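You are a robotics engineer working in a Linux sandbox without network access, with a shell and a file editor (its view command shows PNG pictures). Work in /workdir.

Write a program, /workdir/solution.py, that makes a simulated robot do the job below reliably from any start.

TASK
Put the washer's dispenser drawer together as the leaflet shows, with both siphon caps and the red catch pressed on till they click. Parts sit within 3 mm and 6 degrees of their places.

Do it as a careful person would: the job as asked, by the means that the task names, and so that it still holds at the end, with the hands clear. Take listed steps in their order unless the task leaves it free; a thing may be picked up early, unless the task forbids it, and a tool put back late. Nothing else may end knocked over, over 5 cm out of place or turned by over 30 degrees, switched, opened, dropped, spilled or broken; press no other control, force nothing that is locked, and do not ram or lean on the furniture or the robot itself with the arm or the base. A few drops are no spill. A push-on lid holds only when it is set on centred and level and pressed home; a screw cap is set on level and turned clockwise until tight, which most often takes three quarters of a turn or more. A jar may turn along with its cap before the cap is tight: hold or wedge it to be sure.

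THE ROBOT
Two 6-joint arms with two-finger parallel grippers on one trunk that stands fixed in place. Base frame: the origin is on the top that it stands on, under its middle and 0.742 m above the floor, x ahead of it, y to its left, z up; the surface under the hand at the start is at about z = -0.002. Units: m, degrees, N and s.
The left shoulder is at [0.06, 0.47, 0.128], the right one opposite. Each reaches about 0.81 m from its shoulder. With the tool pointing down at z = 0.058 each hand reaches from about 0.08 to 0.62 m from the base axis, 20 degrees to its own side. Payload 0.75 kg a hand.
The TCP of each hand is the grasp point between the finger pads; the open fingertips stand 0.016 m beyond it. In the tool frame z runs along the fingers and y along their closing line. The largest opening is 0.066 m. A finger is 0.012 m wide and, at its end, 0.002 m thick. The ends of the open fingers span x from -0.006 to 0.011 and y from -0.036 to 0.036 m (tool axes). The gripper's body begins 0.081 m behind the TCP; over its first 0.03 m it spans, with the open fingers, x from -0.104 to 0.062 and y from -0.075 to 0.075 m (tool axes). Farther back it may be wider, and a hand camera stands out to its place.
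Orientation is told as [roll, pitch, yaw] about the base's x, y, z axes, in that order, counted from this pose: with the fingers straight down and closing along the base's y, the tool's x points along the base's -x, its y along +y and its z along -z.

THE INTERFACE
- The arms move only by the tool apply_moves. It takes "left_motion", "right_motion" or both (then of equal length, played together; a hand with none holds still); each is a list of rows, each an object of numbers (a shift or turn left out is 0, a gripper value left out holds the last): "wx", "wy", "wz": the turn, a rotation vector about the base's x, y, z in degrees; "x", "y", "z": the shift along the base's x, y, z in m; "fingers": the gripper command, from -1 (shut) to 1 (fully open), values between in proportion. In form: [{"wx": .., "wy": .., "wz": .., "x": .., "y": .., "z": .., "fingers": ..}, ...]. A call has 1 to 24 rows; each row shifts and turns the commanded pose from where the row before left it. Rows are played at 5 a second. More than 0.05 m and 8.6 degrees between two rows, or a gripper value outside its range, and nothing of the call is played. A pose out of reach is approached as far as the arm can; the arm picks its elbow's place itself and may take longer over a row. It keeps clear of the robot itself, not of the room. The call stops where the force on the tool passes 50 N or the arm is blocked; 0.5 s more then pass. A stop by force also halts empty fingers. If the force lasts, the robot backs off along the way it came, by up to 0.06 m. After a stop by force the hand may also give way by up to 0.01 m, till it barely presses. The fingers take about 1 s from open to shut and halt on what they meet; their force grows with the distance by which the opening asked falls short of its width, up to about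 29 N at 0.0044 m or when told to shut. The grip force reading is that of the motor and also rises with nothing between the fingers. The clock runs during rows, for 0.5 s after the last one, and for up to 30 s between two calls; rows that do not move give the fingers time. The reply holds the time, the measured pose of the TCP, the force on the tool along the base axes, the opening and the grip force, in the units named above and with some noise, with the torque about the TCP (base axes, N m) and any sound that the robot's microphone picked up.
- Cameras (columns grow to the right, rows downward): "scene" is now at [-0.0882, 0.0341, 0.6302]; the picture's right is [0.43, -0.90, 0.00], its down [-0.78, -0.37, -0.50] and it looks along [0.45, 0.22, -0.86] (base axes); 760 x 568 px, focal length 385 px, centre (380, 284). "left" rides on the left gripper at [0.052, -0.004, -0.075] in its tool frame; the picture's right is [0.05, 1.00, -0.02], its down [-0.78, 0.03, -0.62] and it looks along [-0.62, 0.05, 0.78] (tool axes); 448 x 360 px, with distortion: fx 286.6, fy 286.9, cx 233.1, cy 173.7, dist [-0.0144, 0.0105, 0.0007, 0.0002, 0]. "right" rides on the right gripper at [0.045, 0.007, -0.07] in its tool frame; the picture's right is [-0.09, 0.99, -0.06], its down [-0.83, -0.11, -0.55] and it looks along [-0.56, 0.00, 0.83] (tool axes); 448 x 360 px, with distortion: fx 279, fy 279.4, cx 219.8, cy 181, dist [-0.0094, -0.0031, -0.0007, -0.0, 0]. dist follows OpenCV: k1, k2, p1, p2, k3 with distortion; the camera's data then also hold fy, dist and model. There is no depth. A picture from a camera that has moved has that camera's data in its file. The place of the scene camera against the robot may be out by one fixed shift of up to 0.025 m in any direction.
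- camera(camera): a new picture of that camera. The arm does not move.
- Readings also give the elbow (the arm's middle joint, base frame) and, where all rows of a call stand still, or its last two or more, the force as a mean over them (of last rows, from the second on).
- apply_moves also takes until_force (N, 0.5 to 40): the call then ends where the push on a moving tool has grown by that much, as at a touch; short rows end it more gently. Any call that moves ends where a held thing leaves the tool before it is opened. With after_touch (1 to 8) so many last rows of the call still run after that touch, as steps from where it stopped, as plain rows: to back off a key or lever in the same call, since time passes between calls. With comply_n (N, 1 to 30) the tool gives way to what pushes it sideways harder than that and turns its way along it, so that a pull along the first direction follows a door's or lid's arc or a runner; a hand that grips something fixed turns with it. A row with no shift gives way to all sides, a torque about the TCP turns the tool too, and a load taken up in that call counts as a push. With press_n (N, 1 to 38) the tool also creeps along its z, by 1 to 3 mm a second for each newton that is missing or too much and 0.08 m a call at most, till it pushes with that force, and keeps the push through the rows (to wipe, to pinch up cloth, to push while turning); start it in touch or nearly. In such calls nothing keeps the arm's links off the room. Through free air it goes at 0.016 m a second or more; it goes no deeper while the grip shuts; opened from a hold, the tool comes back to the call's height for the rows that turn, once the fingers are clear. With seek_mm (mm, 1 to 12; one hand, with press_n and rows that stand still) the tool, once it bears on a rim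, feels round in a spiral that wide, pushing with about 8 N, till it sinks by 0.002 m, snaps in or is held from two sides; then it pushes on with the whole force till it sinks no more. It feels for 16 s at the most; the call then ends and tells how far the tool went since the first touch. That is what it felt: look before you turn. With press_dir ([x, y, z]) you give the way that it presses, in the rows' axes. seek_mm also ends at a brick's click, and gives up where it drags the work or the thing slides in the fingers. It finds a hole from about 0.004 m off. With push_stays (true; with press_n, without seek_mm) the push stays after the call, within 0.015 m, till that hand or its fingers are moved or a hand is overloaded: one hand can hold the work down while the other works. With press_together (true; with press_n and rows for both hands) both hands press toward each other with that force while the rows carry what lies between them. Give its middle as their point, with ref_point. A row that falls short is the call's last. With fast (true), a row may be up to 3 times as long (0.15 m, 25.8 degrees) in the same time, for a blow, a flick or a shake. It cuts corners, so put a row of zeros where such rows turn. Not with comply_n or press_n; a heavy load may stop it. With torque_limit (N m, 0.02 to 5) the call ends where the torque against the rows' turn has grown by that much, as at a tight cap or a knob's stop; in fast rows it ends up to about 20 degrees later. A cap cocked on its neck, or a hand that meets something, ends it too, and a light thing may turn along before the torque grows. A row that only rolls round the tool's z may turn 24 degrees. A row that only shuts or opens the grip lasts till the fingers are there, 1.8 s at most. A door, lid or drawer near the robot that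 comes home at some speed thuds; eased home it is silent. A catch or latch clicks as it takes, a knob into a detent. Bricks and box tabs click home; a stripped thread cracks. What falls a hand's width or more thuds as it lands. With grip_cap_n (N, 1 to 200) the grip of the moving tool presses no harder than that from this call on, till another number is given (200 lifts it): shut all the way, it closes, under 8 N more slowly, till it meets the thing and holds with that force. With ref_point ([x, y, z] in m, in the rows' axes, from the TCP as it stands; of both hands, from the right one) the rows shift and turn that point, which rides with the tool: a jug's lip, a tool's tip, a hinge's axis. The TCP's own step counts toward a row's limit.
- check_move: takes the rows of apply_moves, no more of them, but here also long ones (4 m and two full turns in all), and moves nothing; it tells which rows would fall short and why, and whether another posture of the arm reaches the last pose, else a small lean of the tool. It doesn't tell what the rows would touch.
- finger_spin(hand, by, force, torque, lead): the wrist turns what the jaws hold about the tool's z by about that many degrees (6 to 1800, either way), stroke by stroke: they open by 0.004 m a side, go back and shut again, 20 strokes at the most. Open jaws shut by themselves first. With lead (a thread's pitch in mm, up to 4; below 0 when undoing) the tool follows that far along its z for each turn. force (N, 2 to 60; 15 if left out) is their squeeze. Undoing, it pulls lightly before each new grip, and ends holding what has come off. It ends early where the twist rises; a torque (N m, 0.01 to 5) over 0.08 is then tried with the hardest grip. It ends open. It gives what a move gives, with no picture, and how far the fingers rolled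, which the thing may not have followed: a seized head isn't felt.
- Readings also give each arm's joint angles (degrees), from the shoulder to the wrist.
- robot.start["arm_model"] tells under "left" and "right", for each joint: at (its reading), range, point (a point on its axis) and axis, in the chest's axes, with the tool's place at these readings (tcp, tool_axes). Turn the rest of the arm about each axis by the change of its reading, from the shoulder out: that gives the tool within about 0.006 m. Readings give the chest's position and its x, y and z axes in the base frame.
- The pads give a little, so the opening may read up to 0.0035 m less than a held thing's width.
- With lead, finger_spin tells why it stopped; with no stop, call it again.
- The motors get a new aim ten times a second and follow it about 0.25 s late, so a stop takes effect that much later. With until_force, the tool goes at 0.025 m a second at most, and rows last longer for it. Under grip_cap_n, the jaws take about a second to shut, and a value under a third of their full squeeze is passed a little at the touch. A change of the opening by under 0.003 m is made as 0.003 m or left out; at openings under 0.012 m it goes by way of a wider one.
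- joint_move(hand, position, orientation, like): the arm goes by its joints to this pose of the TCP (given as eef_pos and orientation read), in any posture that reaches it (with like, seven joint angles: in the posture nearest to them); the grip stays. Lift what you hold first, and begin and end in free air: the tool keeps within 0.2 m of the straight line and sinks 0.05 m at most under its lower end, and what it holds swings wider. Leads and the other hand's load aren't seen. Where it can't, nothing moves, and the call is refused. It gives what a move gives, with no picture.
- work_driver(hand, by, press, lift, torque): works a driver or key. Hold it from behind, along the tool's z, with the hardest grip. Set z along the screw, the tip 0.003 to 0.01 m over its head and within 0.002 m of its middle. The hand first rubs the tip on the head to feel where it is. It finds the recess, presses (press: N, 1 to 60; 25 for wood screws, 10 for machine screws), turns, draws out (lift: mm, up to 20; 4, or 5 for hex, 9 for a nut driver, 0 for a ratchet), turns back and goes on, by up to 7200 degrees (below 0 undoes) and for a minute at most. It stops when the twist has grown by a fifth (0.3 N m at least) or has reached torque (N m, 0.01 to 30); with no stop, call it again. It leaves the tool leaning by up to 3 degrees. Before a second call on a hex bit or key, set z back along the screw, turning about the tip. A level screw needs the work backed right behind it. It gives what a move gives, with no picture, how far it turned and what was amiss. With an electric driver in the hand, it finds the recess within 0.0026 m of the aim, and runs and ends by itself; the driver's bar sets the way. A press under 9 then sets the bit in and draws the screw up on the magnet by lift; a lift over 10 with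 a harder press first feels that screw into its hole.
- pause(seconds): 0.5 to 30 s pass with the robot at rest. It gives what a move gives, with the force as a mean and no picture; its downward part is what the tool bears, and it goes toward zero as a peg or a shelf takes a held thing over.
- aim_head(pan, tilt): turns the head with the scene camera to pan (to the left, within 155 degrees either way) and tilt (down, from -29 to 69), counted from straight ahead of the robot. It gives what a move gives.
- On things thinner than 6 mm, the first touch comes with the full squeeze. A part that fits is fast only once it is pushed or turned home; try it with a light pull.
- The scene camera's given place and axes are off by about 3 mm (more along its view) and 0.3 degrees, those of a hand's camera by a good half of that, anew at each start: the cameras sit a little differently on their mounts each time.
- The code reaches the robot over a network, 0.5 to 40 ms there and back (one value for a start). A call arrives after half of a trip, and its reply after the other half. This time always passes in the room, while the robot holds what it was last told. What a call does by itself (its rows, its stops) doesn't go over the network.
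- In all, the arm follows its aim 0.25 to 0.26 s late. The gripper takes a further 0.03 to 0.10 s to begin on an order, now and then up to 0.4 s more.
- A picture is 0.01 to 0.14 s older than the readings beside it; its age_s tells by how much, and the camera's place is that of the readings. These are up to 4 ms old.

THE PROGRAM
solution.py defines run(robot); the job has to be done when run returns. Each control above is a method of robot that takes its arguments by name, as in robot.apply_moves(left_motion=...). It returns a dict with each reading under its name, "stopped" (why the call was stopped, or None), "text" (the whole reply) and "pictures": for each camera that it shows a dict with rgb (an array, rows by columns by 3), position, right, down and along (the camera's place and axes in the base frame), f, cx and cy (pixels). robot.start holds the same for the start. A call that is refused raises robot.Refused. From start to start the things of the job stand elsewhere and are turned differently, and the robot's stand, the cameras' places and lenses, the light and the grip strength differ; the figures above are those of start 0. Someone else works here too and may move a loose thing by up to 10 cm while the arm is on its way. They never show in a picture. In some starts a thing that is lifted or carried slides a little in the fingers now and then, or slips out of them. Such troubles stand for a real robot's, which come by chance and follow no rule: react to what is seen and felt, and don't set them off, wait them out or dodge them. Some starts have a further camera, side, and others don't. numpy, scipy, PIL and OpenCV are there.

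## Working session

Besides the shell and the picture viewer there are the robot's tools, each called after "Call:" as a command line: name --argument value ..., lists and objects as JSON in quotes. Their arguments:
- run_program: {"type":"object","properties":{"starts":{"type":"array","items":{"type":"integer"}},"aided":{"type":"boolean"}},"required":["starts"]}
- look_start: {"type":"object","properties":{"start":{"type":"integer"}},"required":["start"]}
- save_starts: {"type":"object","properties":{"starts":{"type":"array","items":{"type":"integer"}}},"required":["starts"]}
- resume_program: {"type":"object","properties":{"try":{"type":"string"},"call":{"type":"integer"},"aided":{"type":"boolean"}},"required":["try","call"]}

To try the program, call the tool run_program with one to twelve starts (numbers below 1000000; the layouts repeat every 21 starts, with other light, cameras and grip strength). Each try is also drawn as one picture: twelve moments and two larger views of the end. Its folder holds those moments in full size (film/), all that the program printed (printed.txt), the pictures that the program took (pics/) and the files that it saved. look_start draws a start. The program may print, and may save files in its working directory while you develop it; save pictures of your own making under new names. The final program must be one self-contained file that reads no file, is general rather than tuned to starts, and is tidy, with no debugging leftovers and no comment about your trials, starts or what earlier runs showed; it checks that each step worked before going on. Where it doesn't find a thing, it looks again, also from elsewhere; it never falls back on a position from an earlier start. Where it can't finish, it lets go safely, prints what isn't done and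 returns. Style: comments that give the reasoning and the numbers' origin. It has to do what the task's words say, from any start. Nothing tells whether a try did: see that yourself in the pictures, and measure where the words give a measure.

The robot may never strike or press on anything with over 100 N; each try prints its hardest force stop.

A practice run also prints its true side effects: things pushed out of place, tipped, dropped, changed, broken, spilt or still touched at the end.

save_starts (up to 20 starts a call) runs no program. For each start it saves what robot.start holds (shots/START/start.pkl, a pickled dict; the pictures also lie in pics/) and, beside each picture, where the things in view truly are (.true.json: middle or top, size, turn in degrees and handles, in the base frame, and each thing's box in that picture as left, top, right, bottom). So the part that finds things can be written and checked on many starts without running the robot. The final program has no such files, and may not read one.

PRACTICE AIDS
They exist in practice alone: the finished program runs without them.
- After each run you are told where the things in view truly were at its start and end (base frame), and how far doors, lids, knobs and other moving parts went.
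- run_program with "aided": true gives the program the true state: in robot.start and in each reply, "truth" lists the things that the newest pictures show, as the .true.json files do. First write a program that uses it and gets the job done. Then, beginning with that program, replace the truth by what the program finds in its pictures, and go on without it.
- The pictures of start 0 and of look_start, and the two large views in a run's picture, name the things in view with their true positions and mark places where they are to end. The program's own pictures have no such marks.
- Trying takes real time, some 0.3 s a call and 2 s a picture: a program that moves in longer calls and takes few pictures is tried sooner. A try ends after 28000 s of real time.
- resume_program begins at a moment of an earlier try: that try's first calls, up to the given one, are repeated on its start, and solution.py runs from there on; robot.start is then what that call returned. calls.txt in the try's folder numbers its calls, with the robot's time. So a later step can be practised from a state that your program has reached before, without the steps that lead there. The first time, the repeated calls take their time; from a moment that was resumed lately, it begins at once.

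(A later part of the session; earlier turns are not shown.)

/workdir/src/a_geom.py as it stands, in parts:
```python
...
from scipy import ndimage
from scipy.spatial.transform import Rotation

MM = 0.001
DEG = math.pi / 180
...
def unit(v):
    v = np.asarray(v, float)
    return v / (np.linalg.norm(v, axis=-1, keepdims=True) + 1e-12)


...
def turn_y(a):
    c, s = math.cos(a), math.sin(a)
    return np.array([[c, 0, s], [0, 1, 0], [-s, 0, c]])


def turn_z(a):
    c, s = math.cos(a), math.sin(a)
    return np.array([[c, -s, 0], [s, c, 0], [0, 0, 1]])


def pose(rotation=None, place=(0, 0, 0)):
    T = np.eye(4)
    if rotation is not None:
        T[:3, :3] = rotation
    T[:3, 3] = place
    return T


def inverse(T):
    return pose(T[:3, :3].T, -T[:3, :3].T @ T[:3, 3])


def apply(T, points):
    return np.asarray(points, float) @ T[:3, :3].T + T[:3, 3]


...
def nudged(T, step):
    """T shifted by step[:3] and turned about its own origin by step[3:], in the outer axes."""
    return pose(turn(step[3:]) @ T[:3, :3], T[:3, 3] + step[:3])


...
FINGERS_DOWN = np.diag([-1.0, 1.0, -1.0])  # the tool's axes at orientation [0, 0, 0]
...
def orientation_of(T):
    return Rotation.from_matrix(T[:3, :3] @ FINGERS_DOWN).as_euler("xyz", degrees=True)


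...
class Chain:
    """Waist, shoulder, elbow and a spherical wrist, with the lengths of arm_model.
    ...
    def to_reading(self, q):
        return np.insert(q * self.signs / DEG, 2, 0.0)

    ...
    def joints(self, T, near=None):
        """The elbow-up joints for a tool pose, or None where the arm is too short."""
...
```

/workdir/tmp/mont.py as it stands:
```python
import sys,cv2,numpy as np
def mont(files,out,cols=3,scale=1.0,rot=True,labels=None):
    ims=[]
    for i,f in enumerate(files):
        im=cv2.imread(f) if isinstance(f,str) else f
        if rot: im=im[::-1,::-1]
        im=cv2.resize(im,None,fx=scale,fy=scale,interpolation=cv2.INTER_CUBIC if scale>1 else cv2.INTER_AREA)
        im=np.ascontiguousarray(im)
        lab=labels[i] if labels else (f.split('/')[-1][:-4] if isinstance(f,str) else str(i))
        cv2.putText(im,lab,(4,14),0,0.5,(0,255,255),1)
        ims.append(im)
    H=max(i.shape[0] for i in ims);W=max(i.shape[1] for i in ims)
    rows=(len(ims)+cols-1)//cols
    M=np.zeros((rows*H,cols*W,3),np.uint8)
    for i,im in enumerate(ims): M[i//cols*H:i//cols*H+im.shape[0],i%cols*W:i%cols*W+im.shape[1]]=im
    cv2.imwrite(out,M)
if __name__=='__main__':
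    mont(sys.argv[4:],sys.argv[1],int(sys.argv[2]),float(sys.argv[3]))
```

View /workdir/tmp/a.png

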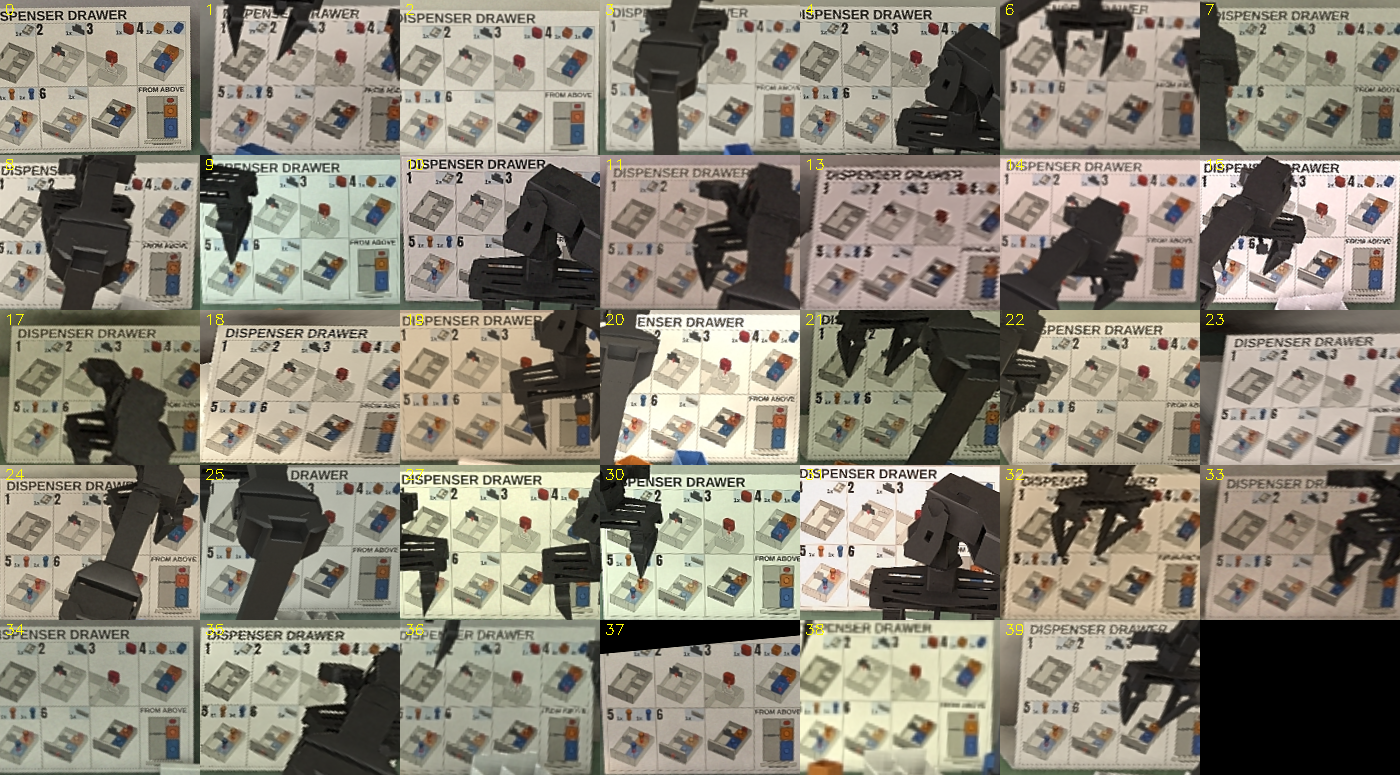

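Call:
run_program --starts '[20,41,19,4,0,16]' --aided true

```text
start 20: the program ran to its end; ended at 172 s after 175 calls; force stops 0; side effects: none; picture: runs/005_start20/film.png
truly, at the start (base frame, m): dispenser drawer middle [0.226, 0.1, 0.022], turned 107.0 degrees; softener insert middle [0.462, 0.161, 0.017], turned 86.0 degrees; bleach insert middle [0.445, 0.285, 0.017], turned 129.0 degrees; liquid gate middle [0.351, -0.054, 0.026], turned 76.0 degrees; fascia panel middle [0.183, -0.11, 0.029], turned 3.0 degrees; softener siphon cap middle [0.332, 0.317, 0.003], turned 175.0 degrees; bleach siphon cap middle [0.42, 0.093, 0.003], turned 12.0 degrees; release catch middle [0.284, 0.235, 0.002], turned -39.0 degrees; slotted block middle [0.351, -0.054, 0.003], turned -104.0 degrees; dispenser drawer leaflet middle [0.638, 0.127, 0.13], turned -87.0 degrees; descaler sachets box middle [0.62, 0.718, 0.071], turned -96.0 degrees
truly, at the end (base frame, m): dispenser drawer middle [0.226, 0.1, 0.022], turned 107.0 degrees; softener insert middle [0.462, 0.161, 0.017], turned 86.0 degrees; bleach insert middle [0.445, 0.285, 0.017], turned 129.0 degrees; liquid gate middle [0.351, -0.054, 0.026], turned 76.0 degrees; fascia panel middle [0.183, -0.11, 0.029], turned 3.0 degrees; softener siphon cap middle [0.332, 0.317, 0.003], turned 175.0 degrees; bleach siphon cap middle [0.42, 0.093, 0.003], turned 12.0 degrees; release catch middle [0.284, 0.235, 0.002], turned -39.0 degrees; descaler sachets box middle [0.62, 0.718, 0.071], turned -96.0 degrees

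start 41: the program ran to its end; ended at 184 s after 175 calls; force stops 0; side effects: none; picture: runs/005_start41/film.png
truly, at the start (base frame, m): dispenser drawer middle [0.226, 0.1, 0.022], turned 107.0 degrees; softener insert middle [0.462, 0.161, 0.017], turned 86.0 degrees; bleach insert middle [0.445, 0.285, 0.017], turned 129.0 degrees; liquid gate middle [0.351, -0.054, 0.026], turned 76.0 degrees; fascia panel middle [0.183, -0.11, 0.029], turned 3.0 degrees; softener siphon cap middle [0.332, 0.317, 0.003], turned 175.0 degrees; bleach siphon cap middle [0.42, 0.093, 0.003], turned 12.0 degrees; release catch middle [0.284, 0.235, 0.002], turned -39.0 degrees; slotted block middle [0.351, -0.054, 0.003], turned -104.0 degrees; dispenser drawer leaflet middle [0.638, 0.127, 0.13], turned -87.0 degrees
truly, at the end (base frame, m): dispenser drawer middle [0.226, 0.1, 0.022], turned 107.0 degrees; softener insert middle [0.462, 0.161, 0.017], turned 86.0 degrees; bleach insert middle [0.445, 0.285, 0.017], turned 129.0 degrees; liquid gate middle [0.351, -0.054, 0.026], turned 76.0 degrees; fascia panel middle [0.183, -0.11, 0.029], turned 3.0 degrees; softener siphon cap middle [0.332, 0.317, 0.003], turned 175.0 degrees; bleach siphon cap middle [0.42, 0.093, 0.003], turned 12.0 degrees; release catch middle [0.284, 0.235, 0.002], turned -39.0 degrees; descaler sachets box middle [0.619, 0.718, 0.071], turned -96.0 degrees

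start 19: the program ran to its end; ended at 92 s after 95 calls; force stops 0; side effects: none; picture: runs/005_start19/film.png
truly, at the start (base frame, m): dispenser drawer middle [0.202, -0.062, 0.021], turned 173.0 degrees; softener insert middle [0.198, 0.267, 0.016], turned -45.0 degrees; bleach insert middle [0.139, 0.158, 0.016], turned 139.0 degrees; liquid gate middle [0.369, -0.036, 0.024], turned -98.0 degrees; fascia panel middle [0.485, -0.02, 0.027], turned 70.0 degrees; softener siphon cap middle [0.39, 0.33, 0.004], turned -96.0 degrees; bleach siphon cap middle [0.307, 0.203, 0.004], turned 134.0 degrees; release catch middle [0.206, 0.078, 0.002], turned 174.0 degrees; slotted block middle [0.369, -0.036, 0.003], turned -99.0 degrees; dispenser drawer leaflet middle [0.66, -0.056, 0.13], turned -99.0 degrees
truly, at the end (base frame, m): dispenser drawer middle [0.202, -0.062, 0.021], turned 173.0 degrees; softener insert middle [0.198, 0.267, 0.016], turned -45.0 degrees; bleach insert middle [0.139, 0.158, 0.016], turned 139.0 degrees; liquid gate middle [0.369, -0.036, 0.024], turned -98.0 degrees; fascia panel middle [0.485, -0.02, 0.027], turned 70.0 degrees; softener siphon cap middle [0.39, 0.33, 0.004], turned -96.0 degrees; bleach siphon cap middle [0.307, 0.203, 0.004], turned 134.0 degrees; release catch middle [0.206, 0.078, 0.002], turned 174.0 degrees; descaler sachets box middle [0.686, 0.533, 0.069], turned -73.0 degrees

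start 4: the program ran to its end; ended at 110 s after 95 calls; force stops 0; side effects: none; picture: runs/005_start4/film.png
truly, at the start (base frame, m): dispenser drawer middle [0.405, 0.186, 0.018], turned -84.0 degrees; softener insert middle [0.247, 0.269, 0.013], turned -105.0 degrees; bleach insert middle [0.219, 0.059, 0.013], turned 81.0 degrees; liquid gate middle [0.388, 0.034, 0.022], turned 89.0 degrees; fascia panel middle [0.172, -0.089, 0.024], turned 25.0 degrees; softener siphon cap middle [0.265, 0.144, 0.001], turned -62.0 degrees; bleach siphon cap middle [0.156, 0.282, 0.001], turned 69.0 degrees; release catch middle [0.04, 0.192, 0.0], turned 72.0 degrees; slotted block middle [0.388, 0.034, 0.0], turned -91.0 degrees; dispenser drawer leaflet middle [0.63, 0.188, 0.123], turned -83.0 degrees; descaler sachets box middle [0.539, 0.696, 0.025], turned -46.0 degrees
truly, at the end (base frame, m): dispenser drawer middle [0.405, 0.186, 0.018], turned -84.0 degrees; softener insert middle [0.247, 0.269, 0.013], turned -105.0 degrees; bleach insert middle [0.219, 0.059, 0.013], turned 81.0 degrees; liquid gate middle [0.388, 0.034, 0.022], turned 89.0 degrees; fascia panel middle [0.172, -0.089, 0.024], turned 25.0 degrees; softener siphon cap middle [0.265, 0.144, 0.001], turned -62.0 degrees; bleach siphon cap middle [0.156, 0.282, 0.001], turned 69.0 degrees; release catch middle [0.04, 0.192, 0.0], turned 72.0 degrees; descaler sachets box middle [0.539, 0.696, 0.025], turned -46.0 degrees

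start 0: the program ran to its end; ended at 95 s after 95 calls; force stops 0; side effects: none; picture: runs/005_start0/film.png
truly, at the start (base frame, m): dispenser drawer middle [0.152, 0.225, 0.026], turned 25.0 degrees; softener insert middle [0.35, 0.165, 0.021], turned -172.0 degrees; bleach insert middle [0.355, 0.329, 0.021], turned 147.0 degrees; liquid gate middle [0.249, -0.031, 0.031], turned 117.0 degrees; fascia panel middle [0.299, -0.131, 0.033], turned -179.0 degrees; softener siphon cap middle [0.297, 0.489, 0.009], turned -176.0 degrees; bleach siphon cap middle [0.208, 0.5, 0.009], turned 54.0 degrees; release catch middle [0.158, -0.06, 0.007], turned -137.0 degrees; descaler sachets box middle [0.55, 0.7, 0.06], turned 159.0 degrees; dispenser drawer leaflet middle [0.542, 0.132, 0.125], turned -95.0 degrees
truly, at the end (base frame, m): dispenser drawer middle [0.152, 0.225, 0.026], turned 25.0 degrees; softener insert middle [0.35, 0.165, 0.021], turned -172.0 degrees; bleach insert middle [0.355, 0.329, 0.021], turned 147.0 degrees; liquid gate middle [0.249, -0.031, 0.031], turned 117.0 degrees; fascia panel middle [0.299, -0.131, 0.033], turned -179.0 degrees; softener siphon cap middle [0.297, 0.489, 0.009], turned -176.0 degrees; bleach siphon cap middle [0.208, 0.5, 0.009], turned 54.0 degrees; release catch middle [0.158, -0.06, 0.007], turned -137.0 degrees; descaler sachets box middle [0.55, 0.7, 0.06], turned 159.0 degrees

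start 16: the program ran to its end; ended at 99 s after 95 calls; force stops 0; side effects: none; picture: runs/005_start16/film.png
truly, at the start (base frame, m): dispenser drawer middle [0.181, 0.09, 0.02], turned 175.0 degrees; softener insert middle [0.313, -0.103, 0.015], turned 4.0 degrees; bleach insert middle [0.27, 0.329, 0.015], turned 40.0 degrees; liquid gate middle [0.368, 0.031, 0.024], turned -115.0 degrees; fascia panel middle [0.146, -0.169, 0.026], turned 33.0 degrees; softener siphon cap middle [0.066, 0.313, 0.003], turned -31.0 degrees; bleach siphon cap middle [0.297, 0.239, 0.003], turned -91.0 degrees; release catch middle [0.308, -0.293, 0.001], turned 91.0 degrees; descaler sachets box middle [0.618, 0.658, 0.053], turned -42.0 degrees
truly, at the end (base frame, m): dispenser drawer middle [0.181, 0.09, 0.02], turned 175.0 degrees; softener insert middle [0.313, -0.103, 0.015], turned 4.0 degrees; bleach insert middle [0.27, 0.329, 0.015], turned 40.0 degrees; liquid gate middle [0.368, 0.031, 0.024], turned -115.0 degrees; fascia panel middle [0.146, -0.169, 0.026], turned 33.0 degrees; softener siphon cap middle [0.066, 0.313, 0.003], turned -31.0 degrees; bleach siphon cap middle [0.297, 0.239, 0.003], turned -91.0 degrees; release catch middle [0.308, -0.293, 0.001], turned 91.0 degrees; descaler sachets box middle [0.618, 0.658, 0.053], turned -42.0 degrees
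```

```bash
cd /workdir; cat > tmp/crop.py <<'E'
import sys; sys.path.insert(0,'/workdir/tmp')
import pickle,cv2,numpy as np
from mont import mont
L=pickle.load(open('runs/005_start41/log.pkl','rb'))+pickle.load(open('runs/005_start20/log.pkl','rb'))
def get(tag): return [(i,list(r['pictures'].values())[0]['rgb'][:,:,::-1]) for i,(n,k,r) in enumerate(L) if n=='camera' and k['tag']==tag]
a=get('release catch')[:12]+get('softener siphon cap')[:12]
def cr(im,tag):
    f=im.astype(float);m=(f[...,2]>1.8*f[...,1]+20)&(f[...,0]>.7*f[...,1]) if tag else (f[...,0]>1.5*f[...,2]+20)
    n,lab,st,c=cv2.connectedComponentsWithStats(m.astype('u1'))
    j=min([j for j in range(1,n) if st[j,4]>300],key=lambda j:np.hypot(*(c[j]-[224,180])))
    w=72 if tag else 120
    return cv2.resize(cv2.getRectSubPix(np.ascontiguousarray(im),(w,w),tuple(c[j])),(240,240),interpolation=cv2.INTER_CUBIC)
mont([cr(im,j<12) for j,(i,im) in enumerate(a)],'tmp/a.png',6,1,True,[str(i) for i,_ in a])
a=get('dispenser drawer')[:46]
mont([im for i,im in a[:48]],'tmp/b.png',8,.45,True,[str(i) for i,_ in a])
E
python tmp/crop.py
```

```text
Traceback (most recent call last):
  File "/workdir/tmp/crop.py", line 13, in <module>
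    mont([cr(im,j<12) for j,(i,im) in enumerate(a)],'tmp/a.png',6,1,True,[str(i) for i,_ in a])
          ~~^^^^^^^^^
  File "/workdir/tmp/crop.py", line 10, in cr
    j=min([j for j in range(1,n) if st[j,4]>300],key=lambda j:np.hypot(*(c[j]-[224,180])))
ValueError: min() iterable argument is empty
```

View /workdir/tmp/a.png

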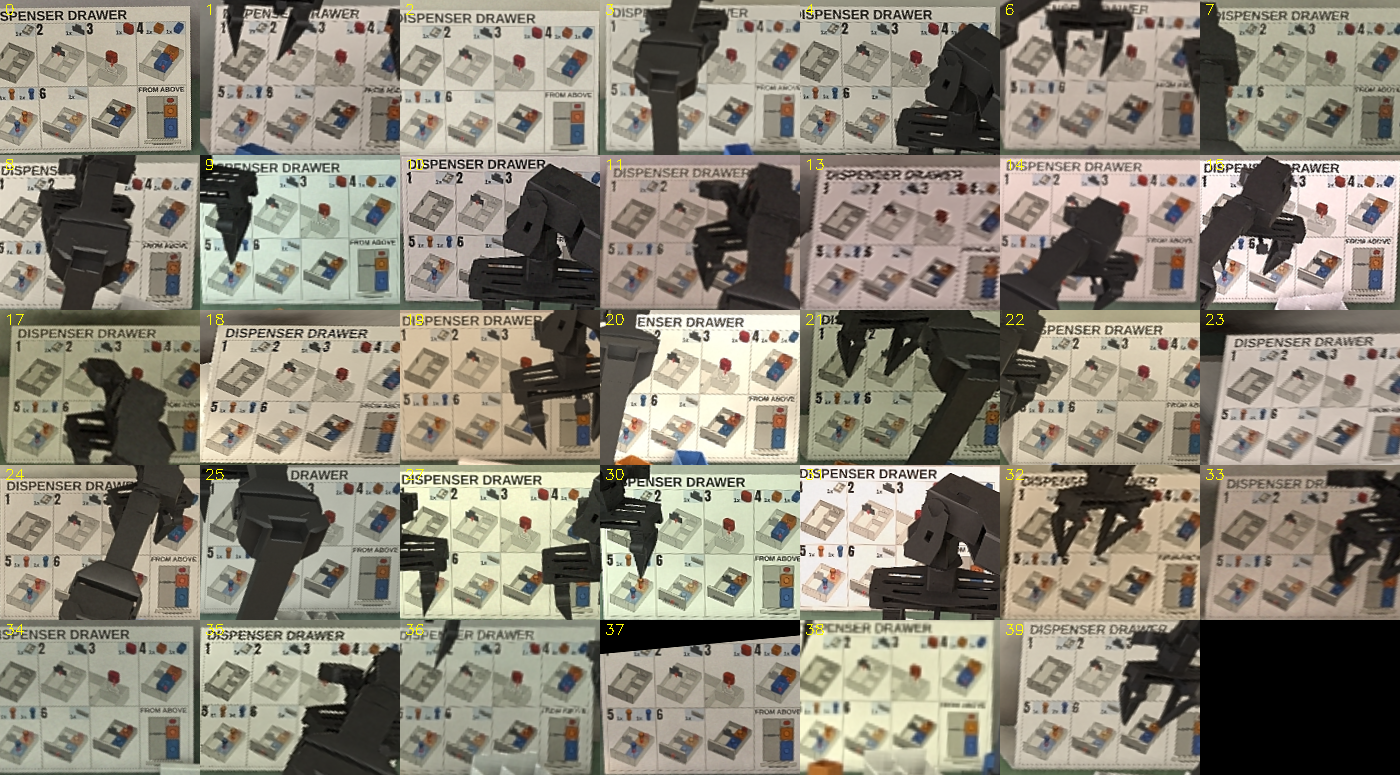

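View /workdir/tmp/b.png

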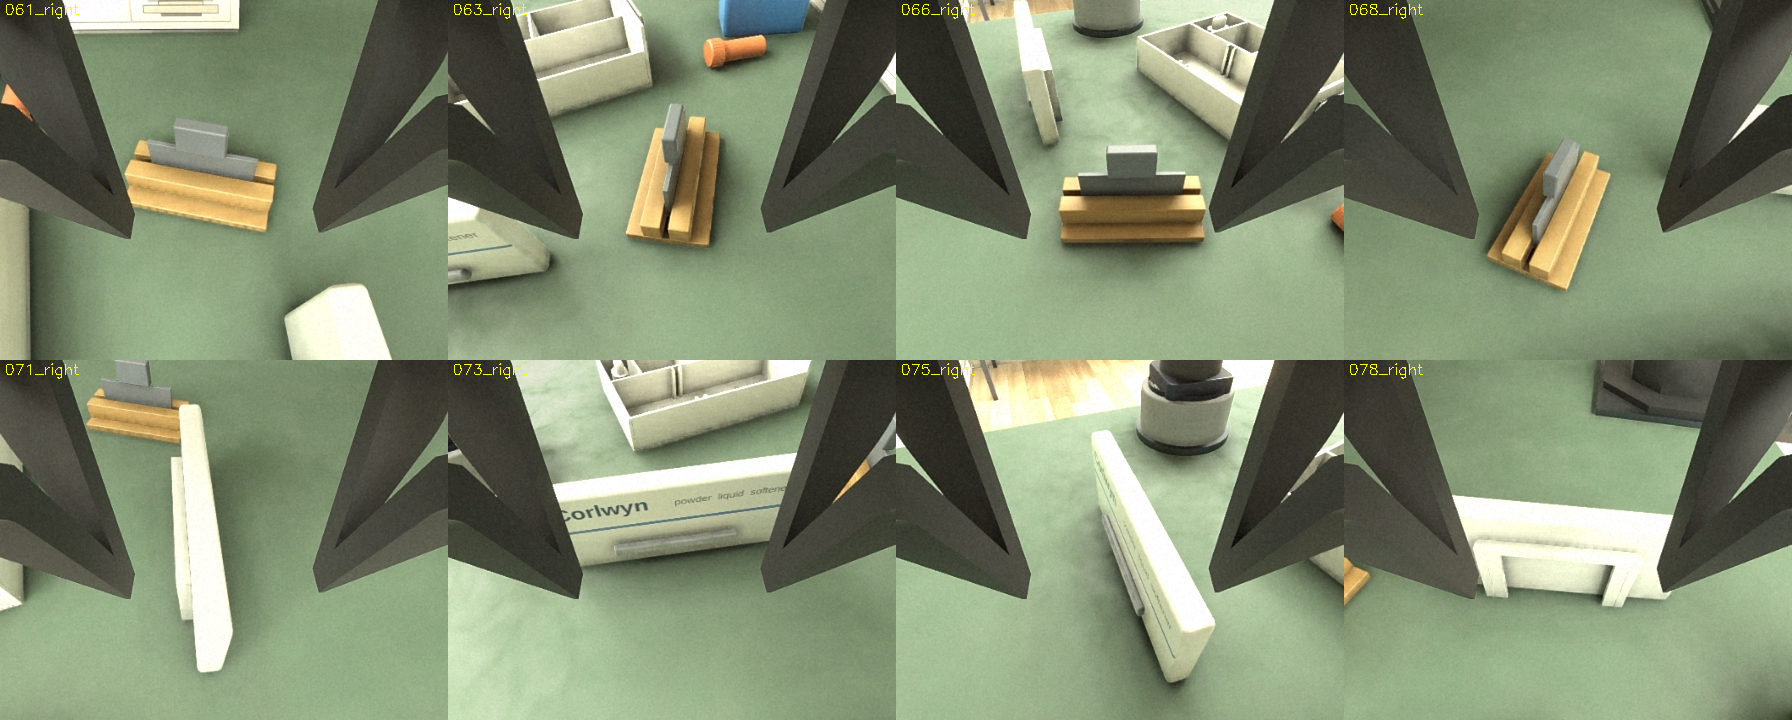

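```bash
cd /workdir; rm -f tmp/a.png tmp/b.png; sed -i 's/if st\[j,4\]>300\],key/if st[j,4]>100] or [0],key/; s/f\[...,2\]>1.8\*f\[...,1\]+20/f[...,2]>1.6*f[...,1]+10/; s/a\[:48\]\],.tmp\/b.png.,8,.45/a[:48:2]],"tmp\/b.png",6,.5/' tmp/crop.py; python tmp/crop.py
```

```text
(no output)
```

View /workdir/tmp/a.png

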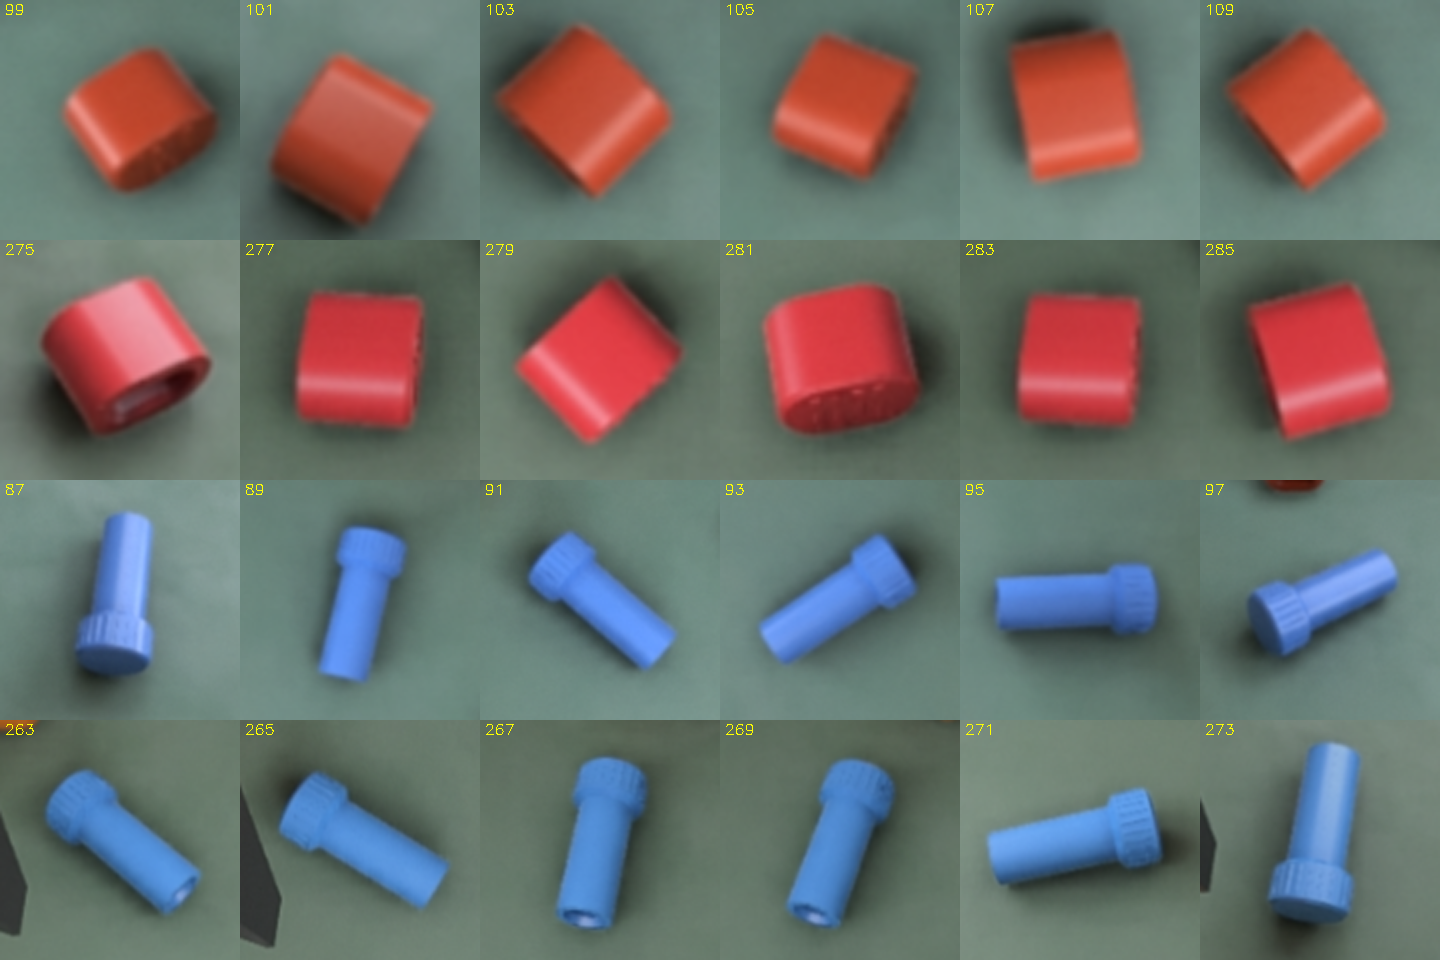

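```bash
cd /workdir; cat > src/b_shape.py <<'E'


# ----------------------------------------------------------------------------------------
# Shapes: unions of convex solids with convex hollows, and the edges that a camera sees
# ----------------------------------------------------------------------------------------

def block(x, y, z, radius=0.0, axis=2, bevel=(0.0, 0.0)):
    """Corners of a box given by three ranges (one number is a range about zero).

    The edges along `axis` are rounded with `radius`; its two ends may be bevelled.
    """
    spans = [(-r, r) if np.isscalar(r) else r for r in (x, y, z)]
    (u0, u1), (v0, v1), (w0, w1) = (spans[(axis + i) % 3] for i in (1, 2, 3))
    levels = [(w0, bevel[0])] + [(w0 + bevel[0], 0)] * bool(bevel[0])
    levels += [(w1 - bevel[1], 0)] * bool(bevel[1]) + [(w1, bevel[1])]
    arc = np.linspace(0, math.pi / 2, 7 if radius > 6 else 5)
    corners = []
    for w, inset in levels:
        for k, (u, v) in enumerate([(u1, v1), (u0, v1), (u0, v0), (u1, v0)]):
            out = np.array([(1, -1, -1, 1)[k], (1, 1, -1, -1)[k]])
            if radius:
                a = arc + k * math.pi / 2
                ring = (u, v) - out * radius + (radius - inset) * np.c_[np.cos(a), np.sin(a)]
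            else:
                ring = [(u, v) - out * inset]
            corners += [np.roll([p[0], p[1], w], axis + 1) for p in ring]
    return np.array(corners)


def rod(radius, z, bevel=(0.0, 0.0)):
    return block(radius, radius, z, radius, 2, bevel)


def hull_of(corners):
    """Face planes of a convex solid, and its edges as (corner, corner, normal, normal)."""
    hull = ConvexHull(corners)
    edges = []
    for i, triangle in enumerate(hull.simplices):
        for k, j in enumerate(hull.neighbors[i]):
            n, m = hull.equations[i, :3], hull.equations[j, :3]
            if i < j and n @ m < 0.9999:
                edges.append((triangle[k - 1], triangle[k - 2], n, m))
    first = np.unique(hull.equations.round(5) + 0.0, axis=0, return_index=True)[1]
    return hull.equations[first], edges


def ray_span(planes, origins, ways):
    """Where rays enter and leave a convex solid (enter > leave for a miss)."""
    height = origins @ planes[:, :3].T + planes[:, 3]
    slope = ways @ planes[:, :3].T
    slope = np.where(np.abs(slope) < 1e-9, 1e-9, slope)
    t = -height / slope
    return np.where(slope < 0, t, -np.inf).max(1), np.where(slope > 0, t, np.inf).min(1)


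class Shape:
    """A part at its nominal size. `solids` are (corners, hollow, hollow, ...) in mm."""

    def __init__(self, solids, spacing):
        self.solids, edges, corners = [], [], []
        for solid in solids:
            planes = []
            for n, part in enumerate(solid):
                faces, rims = hull_of(part * MM)
                base = sum(map(len, corners))
                corners.append(part * MM)
                if n:
                    # A hollow opens where it shares a face with its solid; only the
                    # edges round that mouth are convex and show well.
                    shared = np.abs(faces[:, None] - planes[0]).max(2).min(1) < 1e-5
                    mouths, faces = faces[shared, :3], faces[~shared]
                    rims = [(a, b, u, -v) for a, b, p, q in rims for u, v in ((p, q), (q, p))
                            if (mouths @ u > 0.9999).any()]
                planes.append(faces)
                edges += [(a + base, b + base, u, v) for a, b, u, v in rims]
            self.solids.append(planes)
        self.corners = np.vstack(corners)
        self.low, self.high = self.corners.min(0), self.corners.max(0)
        self.middle = (self.low + self.high) / 2
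        self._sample(edges, spacing * MM)

    def _sample(self, edges, spacing):
        rows = []
        for a, b, u, v in edges:
            length = np.linalg.norm(self.corners[b] - self.corners[a])
            n = max(1, round(length / spacing))
            rows += [(a, b, (i + 0.5) / n, length / n, *u, *v) for i in range(n)]
        rows = np.array(rows)
        a, b = self.corners[rows[:, 0].astype(int)], self.corners[rows[:, 1].astype(int)]
        points, u, v = a + (b - a) * rows[:, 2:3], rows[:, 4:7], rows[:, 7:10]
        # An edge is real only if both of its faces border on air, not on another solid.
        back = 0.1 * MM * unit(u - v * np.sum(u * v, 1, keepdims=True))
        across = 0.1 * MM * unit(v - u * np.sum(u * v, 1, keepdims=True))
        real = ~self.holds(points + 0.2 * MM * u - across) & ~self.holds(points + 0.2 * MM * v - back)
        self.rows = rows[real]
        self.points, self.along, self.length = points[real], unit(b - a)[real], rows[real, 3]
        self.normals = np.stack([u[real], v[real]], 1)
        self.sharp = np.sum(u * v, 1)[real] < 0.6

    def holds(self, points):
        result = np.zeros(len(points), bool)
        for planes in self.solids:
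            within = [(points @ p[:, :3].T + p[:, 3]).max(1) < 0 for p in planes]
            result |= within[0] & ~np.any(within[1:], axis=0)
        return result

    def blocks(self, origins, ways, lengths):
        """Which rays run through more than a graze of material."""
        result = np.zeros(len(origins), bool)
        for planes in self.solids:
            enter, leave = ray_span(planes[0], origins, ways)
            enter, leave = np.maximum(enter, 0), np.minimum(leave, lengths)
            hit = np.flatnonzero(leave - enter > 0.2 * MM)
            enter, leave = enter[hit], leave[hit]
            depth = leave - enter
            for hollow in planes[1:] if len(hit) else ():
                a, b = ray_span(hollow, origins[hit], ways[hit])
                depth -= np.maximum(np.minimum(b, leave) - np.maximum(a, enter), 0)
            result[hit[depth > 0.2 * MM]] = True
        return result

    def distance(self, points):
        """Roughly how far points are outside (hollows count as filled)."""
        return np.min([(points @ p[0][:, :3].T + p[0][:, 3]).max(1) for p in self.solids], axis=0)
E
sed -i 's/^from scipy.spatial.transform import Rotation/from scipy.spatial import ConvexHull\nfrom scipy.spatial.transform import Rotation/' src/a_geom.py
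cat > tmp/lib.py <<'E'
import glob,pickle,sys,time,os
sys.path.insert(0,'/workdir/tmp')
for _f in sorted(glob.glob('/workdir/src/*.py')): exec(compile(open(_f).read(),_f,'exec'),globals())
from mont import mont
np.set_printoptions(precision=3,suppress=True,linewidth=200)
E
cat > tmp/ba0.py <<'E'
from lib import *
import json
from scipy.optimize import least_squares
P0=dict(yf=-85,tf=3,b=61,h=40,xd=5,y1=-3,y2=55,yg=25,xp=33,yp=75,zt=45,tw=37,th=45)
V={'019':((0,0),[('64,yf+tf,56',286,178),('-64,yf+tf,56',573,96),('b,93.5,h',366,627),('-b,93.5,h',780,499),('b,93.5,0',396,638),('-b,93.5,0',744,533),('xd,yf+tf,h',430,178),('xd,91,h',555,560),('xd,y1,h',474,325),('b-1,y1,h',339,363),('xd,y2,h',522,465),('b-1,y2,h',355,514),('xd-2,yg,h',490,369),('-b+2.4,yg,h',675,325),('xp,yp,zt',459,533)]),
'026':((896,720),[('-64,yf,56',1111,1324),('64,yf,56',1585,1284),('-64,yf+tf,56',1113,1314),('-b,93.5,h',1198,946),('b,93.5,h',1464,919),('-tw,-93.5,th',1217,1350),('tw,-93.5,th',1486,1328),('-tw,-93.5,0',1244,1379),('tw,-93.5,0',1477,1360),('-64,yf,0',1179,1366),('64,yf,0',1543,1336),('xp,yp,zt',1405,940),('xd,y1,h',1354,1085),('b-1,y1,h',1503,1071)]),
'024':((0,720),[('-b,93.5,h',481,880),('b,93.5,h',706,1019),('64,yf,56',373,1375),('xp,yp,zt',620,995),('xd,y1,h',442,1069),('b-1,y1,h',555,1158),('xd,y2,h',541,989),('b,93.5,0',684,1071),('-tw,-93.5,th',149,1134)])}
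s=0.201/0.187
def res(x):
    p=dict(zip(P0,x));o=[]
    for i,(k,(off,pts)) in enumerate(V.items()):
        c=json.load(open(f'runs/004_start20/pics/{k}_left.json'))
        C=nudged(pose(np.c_[c['right'],c['down'],c['along']],c['position']),x[len(P0)+6*i:][:6])
        X=apply(inverse(C)@pose(turn_z(107*DEG),[.226,.1,-.008]),np.array([eval(e,p) for e,_,_ in pts])*MM*s)
        uv=cv2.projectPoints(X,np.zeros(3),np.zeros(3),np.array([[c['f'],0,c['cx']],[0,c['fy'],c['cy']],[0,0,1]]),np.array(c['dist'],float))[0][:,0]
        m=np.array([[447.5-(a-off[0]+.5)/2,359.5-(b-off[1]+.5)/2] for _,a,b in pts])
        o+=list((uv-m).ravel())
    return np.array(o)
r=least_squares(res,list(P0.values())+[0]*18,loss='soft_l1',x_scale=[1]*len(P0)+[.001]*18)
print(dict(zip(P0,r.x.round(1).tolist())),r.fun.std());print(r.x[len(P0):].reshape(3,6)*[1e3,1e3,1e3,57.3,57.3,57.3])
E
python tmp/ba0.py
```

```text
{'yf': -88.0, 'tf': 2.6, 'b': 63.5, 'h': 35.2, 'xd': 5.9, 'y1': -0.1, 'y2': 59.0, 'yg': 23.9, 'xp': 31.4, 'yp': 75.7, 'zt': 39.2, 'tw': 38.7, 'th': 43.0} 1.7309286106219102
[[ 1.111  5.283  3.92   0.892  1.893  1.589]
 [ 2.844  6.346  0.502 -0.752  3.032  1.651]
 [24.152 -9.854 -5.162  1.615  7.4   -1.133]]
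```

```bash
cd /workdir; sed -i "s/,56'/,hf'/g; s/th=45)/th=45,hf=50)/" tmp/ba0.py; python tmp/ba0.py
```

```text
{'yf': -88.0, 'tf': 2.6, 'b': 63.6, 'h': 35.7, 'xd': 5.9, 'y1': -0.0, 'y2': 59.0, 'yg': 23.8, 'xp': 31.5, 'yp': 75.7, 'zt': 39.6, 'tw': 38.8, 'th': 43.7, 'hf': 56.9} 1.7420892647108202
[[ 0.829  5.254  4.638  0.901  1.842  1.588]
 [ 2.611  5.86   1.597 -0.612  2.934  1.622]
 [23.869 -9.747 -4.261  1.605  7.277 -1.174]]
```

```bash
cd /workdir; cat >> tmp/ba0.py <<'E'
i=0
for k,(o,pts) in V.items():
    print(k,[(e,r.fun[2*(i+j):2*(i+j)+2].round().tolist()) for j,(e,_,_) in enumerate(pts) if abs(r.fun[2*(i+j):2*(i+j)+2]).max()>1.5]);i+=len(pts)
E
sed -i "s/loss='soft_l1'/loss='cauchy'/" tmp/ba0.py; python tmp/ba0.py
```

```text
{'yf': -87.7, 'tf': 2.6, 'b': 64.2, 'h': 36.3, 'xd': 6.3, 'y1': 1.0, 'y2': 58.9, 'yg': 25.1, 'xp': 33.7, 'yp': 75.2, 'zt': 41.3, 'tw': 39.8, 'th': 45.7, 'hf': 58.0} 2.889368045451352
[[ 1.528  6.644  6.638  0.598  2.147  1.399]
 [ 2.259  4.701  3.177 -0.28   2.862  1.544]
 [ 2.579  3.105  1.196 -0.289  3.278  1.44 ]]
019 [('xd,yf+tf,h', [2.0, -0.0]), ('b-1,y1,h', [5.0, -2.0]), ('xd-2,yg,h', [-4.0, -4.0]), ('xp,yp,zt', [4.0, 0.0])]
026 [('-tw,-93.5,th', [4.0, -0.0]), ('tw,-93.5,th', [-4.0, 0.0])]
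024 [('64,yf,hf', [19.0, 13.0]), ('b-1,y1,h', [-0.0, -3.0])]
```

```bash
cd /workdir; sed -i "s/('64,yf,hf',373,1375),//" tmp/ba0.py; python tmp/ba0.py | head -4
cat > exp/fingers.py <<'E'

import pickle,time
def run(robot):
    st=robot.start; LOG=[('start',{},st)]
    ch={h:Chain(st,h) for h in('left','right')}
    def call(name,tag=None,**k):
        try: r=getattr(robot,name)(**k)
        except robot.Refused as e:
            print('REFUSED',name,k,e); return None
        k['tag']=tag
        if r.get('stopped'): print(r['stopped'])
        LOG.append((name,k,r)); return r
    def jm(h,P):
        q=ch[h].joints(P)
        return call('joint_move',hand=h,position=P[:3,3].tolist(),orientation=orientation_of(P).tolist(),like=ch[h].to_reading(q).tolist())
    jm('left',pose(FINGERS_DOWN@turn_z(-1.0),[.2,.68,.12]))
    jm('right',pose(FINGERS_DOWN,[.33,-.3,.12]))
    for f in (1,.5,0,-.3,-.6,-.8,-1,1):
        r=call('apply_moves',left_motion=[{'fingers':f}]*3,right_motion=[{'fingers':f}]*3)
        print(f,r['t'],r['left_width'],r['right_width'],r['left_grasp_force'])
        for h in ch: call('camera',camera=h,tag=r[h+'_width'])
    # the left gripper seen by the right camera
    jm('right',pose(turn_z(90*DEG)@turn_y(-55*DEG)@FINGERS_DOWN,[.25,-.08,.30]))
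    for yaw in (0,-45,-90,-135,-179,45,90):
        jm('left',pose(turn_z(yaw*DEG)@FINGERS_DOWN,[.25,.13,.21]))
        call('camera',camera='right',tag='gripper')
    jm('right',pose(FINGERS_DOWN,[.33,-.4,.2]))
    # how the arm follows small steps
    for place in ([.3,.3,.17],[.4,.05,.17]):
        jm('left',pose(FINGERS_DOWN,place))
        for ax in 'xyz':
            for d in [2]*8+[-2]*12+[2]*4:
                call('apply_moves',left_motion=[{ax:d*MM}],tag='step')
        call('pause',seconds=5,tag='step')
        call('pause',seconds=20,tag='step')
        for ax in ('wx','wy','wz'):
            for d in [.5]*4+[-.5]*8+[.5]*4:
                call('apply_moves',left_motion=[{ax:d}],tag='step')
    pickle.dump(LOG,open('log.pkl','wb'))
E
cat src/a_geom.py exp/fingers.py > solution.py
```

```text
{'yf': -87.8, 'tf': 2.7, 'b': 64.3, 'h': 36.0, 'xd': 6.5, 'y1': 0.9, 'y2': 58.9, 'yg': 22.3, 'xp': 33.8, 'yp': 75.1, 'zt': 41.0, 'tw': 37.8, 'th': 45.8, 'hf': 58.0} 1.2493998245120987
[[ 1.542  7.621  6.656  0.393  2.177  1.331]
 [ 2.152  4.708  3.079 -0.323  2.818  1.487]
 [ 3.556  4.49  -0.996 -0.618  3.681  1.546]]
```

Call:
run_program --starts '[20,0,9]'

```text
start 20: the program ran to its end; ended at 265 s after 288 calls; force stops 0; side effects: none; picture: runs/006_start20/film.png
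truly, at the start (base frame, m): dispenser drawer middle [0.226, 0.1, 0.022], turned 107.0 degrees; softener insert middle [0.462, 0.161, 0.017], turned 86.0 degrees; bleach insert middle [0.445, 0.285, 0.017], turned 129.0 degrees; liquid gate middle [0.351, -0.054, 0.026], turned 76.0 degrees; fascia panel middle [0.183, -0.11, 0.029], turned 3.0 degrees; softener siphon cap middle [0.332, 0.317, 0.003], turned 175.0 degrees; bleach siphon cap middle [0.42, 0.093, 0.003], turned 12.0 degrees; release catch middle [0.284, 0.235, 0.002], turned -39.0 degrees; slotted block middle [0.351, -0.054, 0.003], turned -104.0 degrees; dispenser drawer leaflet middle [0.638, 0.127, 0.13], turned -87.0 degrees; descaler sachets box middle [0.62, 0.718, 0.071], turned -96.0 degrees
truly, at the end (base frame, m): dispenser drawer middle [0.226, 0.1, 0.022], turned 107.0 degrees; softener insert middle [0.462, 0.161, 0.017], turned 86.0 degrees; bleach insert middle [0.445, 0.285, 0.017], turned 129.0 degrees; liquid gate middle [0.351, -0.054, 0.026], turned 76.0 degrees; fascia panel middle [0.183, -0.11, 0.029], turned 3.0 degrees; softener siphon cap middle [0.332, 0.317, 0.003], turned 175.0 degrees; bleach siphon cap middle [0.42, 0.093, 0.003], turned 12.0 degrees; release catch middle [0.284, 0.235, 0.002], turned -39.0 degrees; slotted block middle [0.351, -0.054, 0.003], turned -104.0 degrees; dispenser drawer leaflet middle [0.638, 0.127, 0.13], turned -87.0 degrees
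1 5.6 0.066 0.066 0.2
0.5 7.0 0.0499 0.0499 0.0
0 8.4 0.033 0.033 0.1
-0.3 9.8 0.0229 0.0229 0.0
-0.6 11.2 0.013 0.013 0.1
-0.8 12.6 0.006 0.006 0.0
-1 13.9 0.0 0.0 25.4
1 15.9 0.066 0.066 0.1

start 0: the program ran to its end; ended at 260 s after 288 calls; force stops 0; side effects: none; picture: runs/006_start0/film.png
truly, at the start (base frame, m): dispenser drawer middle [0.152, 0.225, 0.026], turned 25.0 degrees; softener insert middle [0.35, 0.165, 0.021], turned -172.0 degrees; bleach insert middle [0.355, 0.329, 0.021], turned 147.0 degrees; liquid gate middle [0.249, -0.031, 0.031], turned 117.0 degrees; fascia panel middle [0.299, -0.131, 0.033], turned -179.0 degrees; softener siphon cap middle [0.297, 0.489, 0.009], turned -176.0 degrees; bleach siphon cap middle [0.208, 0.5, 0.009], turned 54.0 degrees; release catch middle [0.158, -0.06, 0.007], turned -137.0 degrees; descaler sachets box middle [0.55, 0.7, 0.06], turned 159.0 degrees; dispenser drawer leaflet middle [0.542, 0.132, 0.125], turned -95.0 degrees
truly, at the end (base frame, m): dispenser drawer middle [0.152, 0.225, 0.026], turned 25.0 degrees; softener insert middle [0.35, 0.165, 0.021], turned -172.0 degrees; bleach insert middle [0.355, 0.329, 0.021], turned 147.0 degrees; liquid gate middle [0.249, -0.031, 0.031], turned 117.0 degrees; fascia panel middle [0.299, -0.131, 0.033], turned -179.0 degrees; softener siphon cap middle [0.297, 0.489, 0.009], turned -176.0 degrees; bleach siphon cap middle [0.208, 0.5, 0.009], turned 54.0 degrees; release catch middle [0.158, -0.06, 0.007], turned -137.0 degrees; dispenser drawer leaflet middle [0.542, 0.132, 0.125], turned -95.0 degrees; slotted block middle [0.249, -0.031, 0.008], turned -63.0 degrees
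1 4.3 0.0661 0.0661 0.1
0.5 5.6 0.05 0.05 0.1
0 7.1 0.0329 0.0329 0.1
-0.3 8.5 0.0231 0.0231 0.1
-0.6 9.8 0.0129 0.0129 0.1
-0.8 11.1 0.0059 0.0059 0.0
-1 12.4 0.0 0.0 22.7
1 14.8 0.0661 0.0655 0.1

start 9: the program ran to its end; ended at 266 s after 288 calls; force stops 0; side effects: none; picture: runs/006_start9/film.png
truly, at the start (base frame, m): dispenser drawer middle [0.193, 0.163, 0.02], turned -29.0 degrees; softener insert middle [0.267, 0.457, 0.015], turned -49.0 degrees; bleach insert middle [0.414, 0.322, 0.015], turned 130.0 degrees; liquid gate middle [0.397, 0.002, 0.023], turned 86.0 degrees; fascia panel middle [0.253, -0.058, 0.026], turned 125.0 degrees; softener siphon cap middle [0.15, 0.334, 0.003], turned 82.0 degrees; bleach siphon cap middle [0.404, 0.16, 0.003], turned 159.0 degrees; release catch middle [0.392, 0.234, 0.001], turned 49.0 degrees; dispenser drawer leaflet middle [0.602, 0.319, 0.124], turned -79.0 degrees
truly, at the end (base frame, m): dispenser drawer middle [0.193, 0.163, 0.02], turned -29.0 degrees; softener insert middle [0.267, 0.457, 0.015], turned -49.0 degrees; bleach insert middle [0.414, 0.322, 0.015], turned 130.0 degrees; liquid gate middle [0.397, 0.002, 0.023], turned 86.0 degrees; fascia panel middle [0.253, -0.058, 0.026], turned 125.0 degrees; softener siphon cap middle [0.15, 0.334, 0.003], turned 82.0 degrees; bleach siphon cap middle [0.404, 0.16, 0.003], turned 159.0 degrees; release catch middle [0.392, 0.234, 0.001], turned 49.0 degrees; slotted block middle [0.397, 0.002, 0.002], turned -94.0 degrees; dispenser drawer leaflet middle [0.602, 0.319, 0.124], turned -79.0 degrees
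1 5.0 0.066 0.066 0.0
0.5 6.8 0.0502 0.0502 0.1
0 8.2 0.033 0.033 0.0
-0.3 9.6 0.0231 0.0231 0.0
-0.6 10.9 0.0129 0.0129 0.0
-0.8 12.3 0.0059 0.0059 0.0
-1 13.7 0.0 0.0 25.5
1 15.7 0.066 0.066 0.0
```

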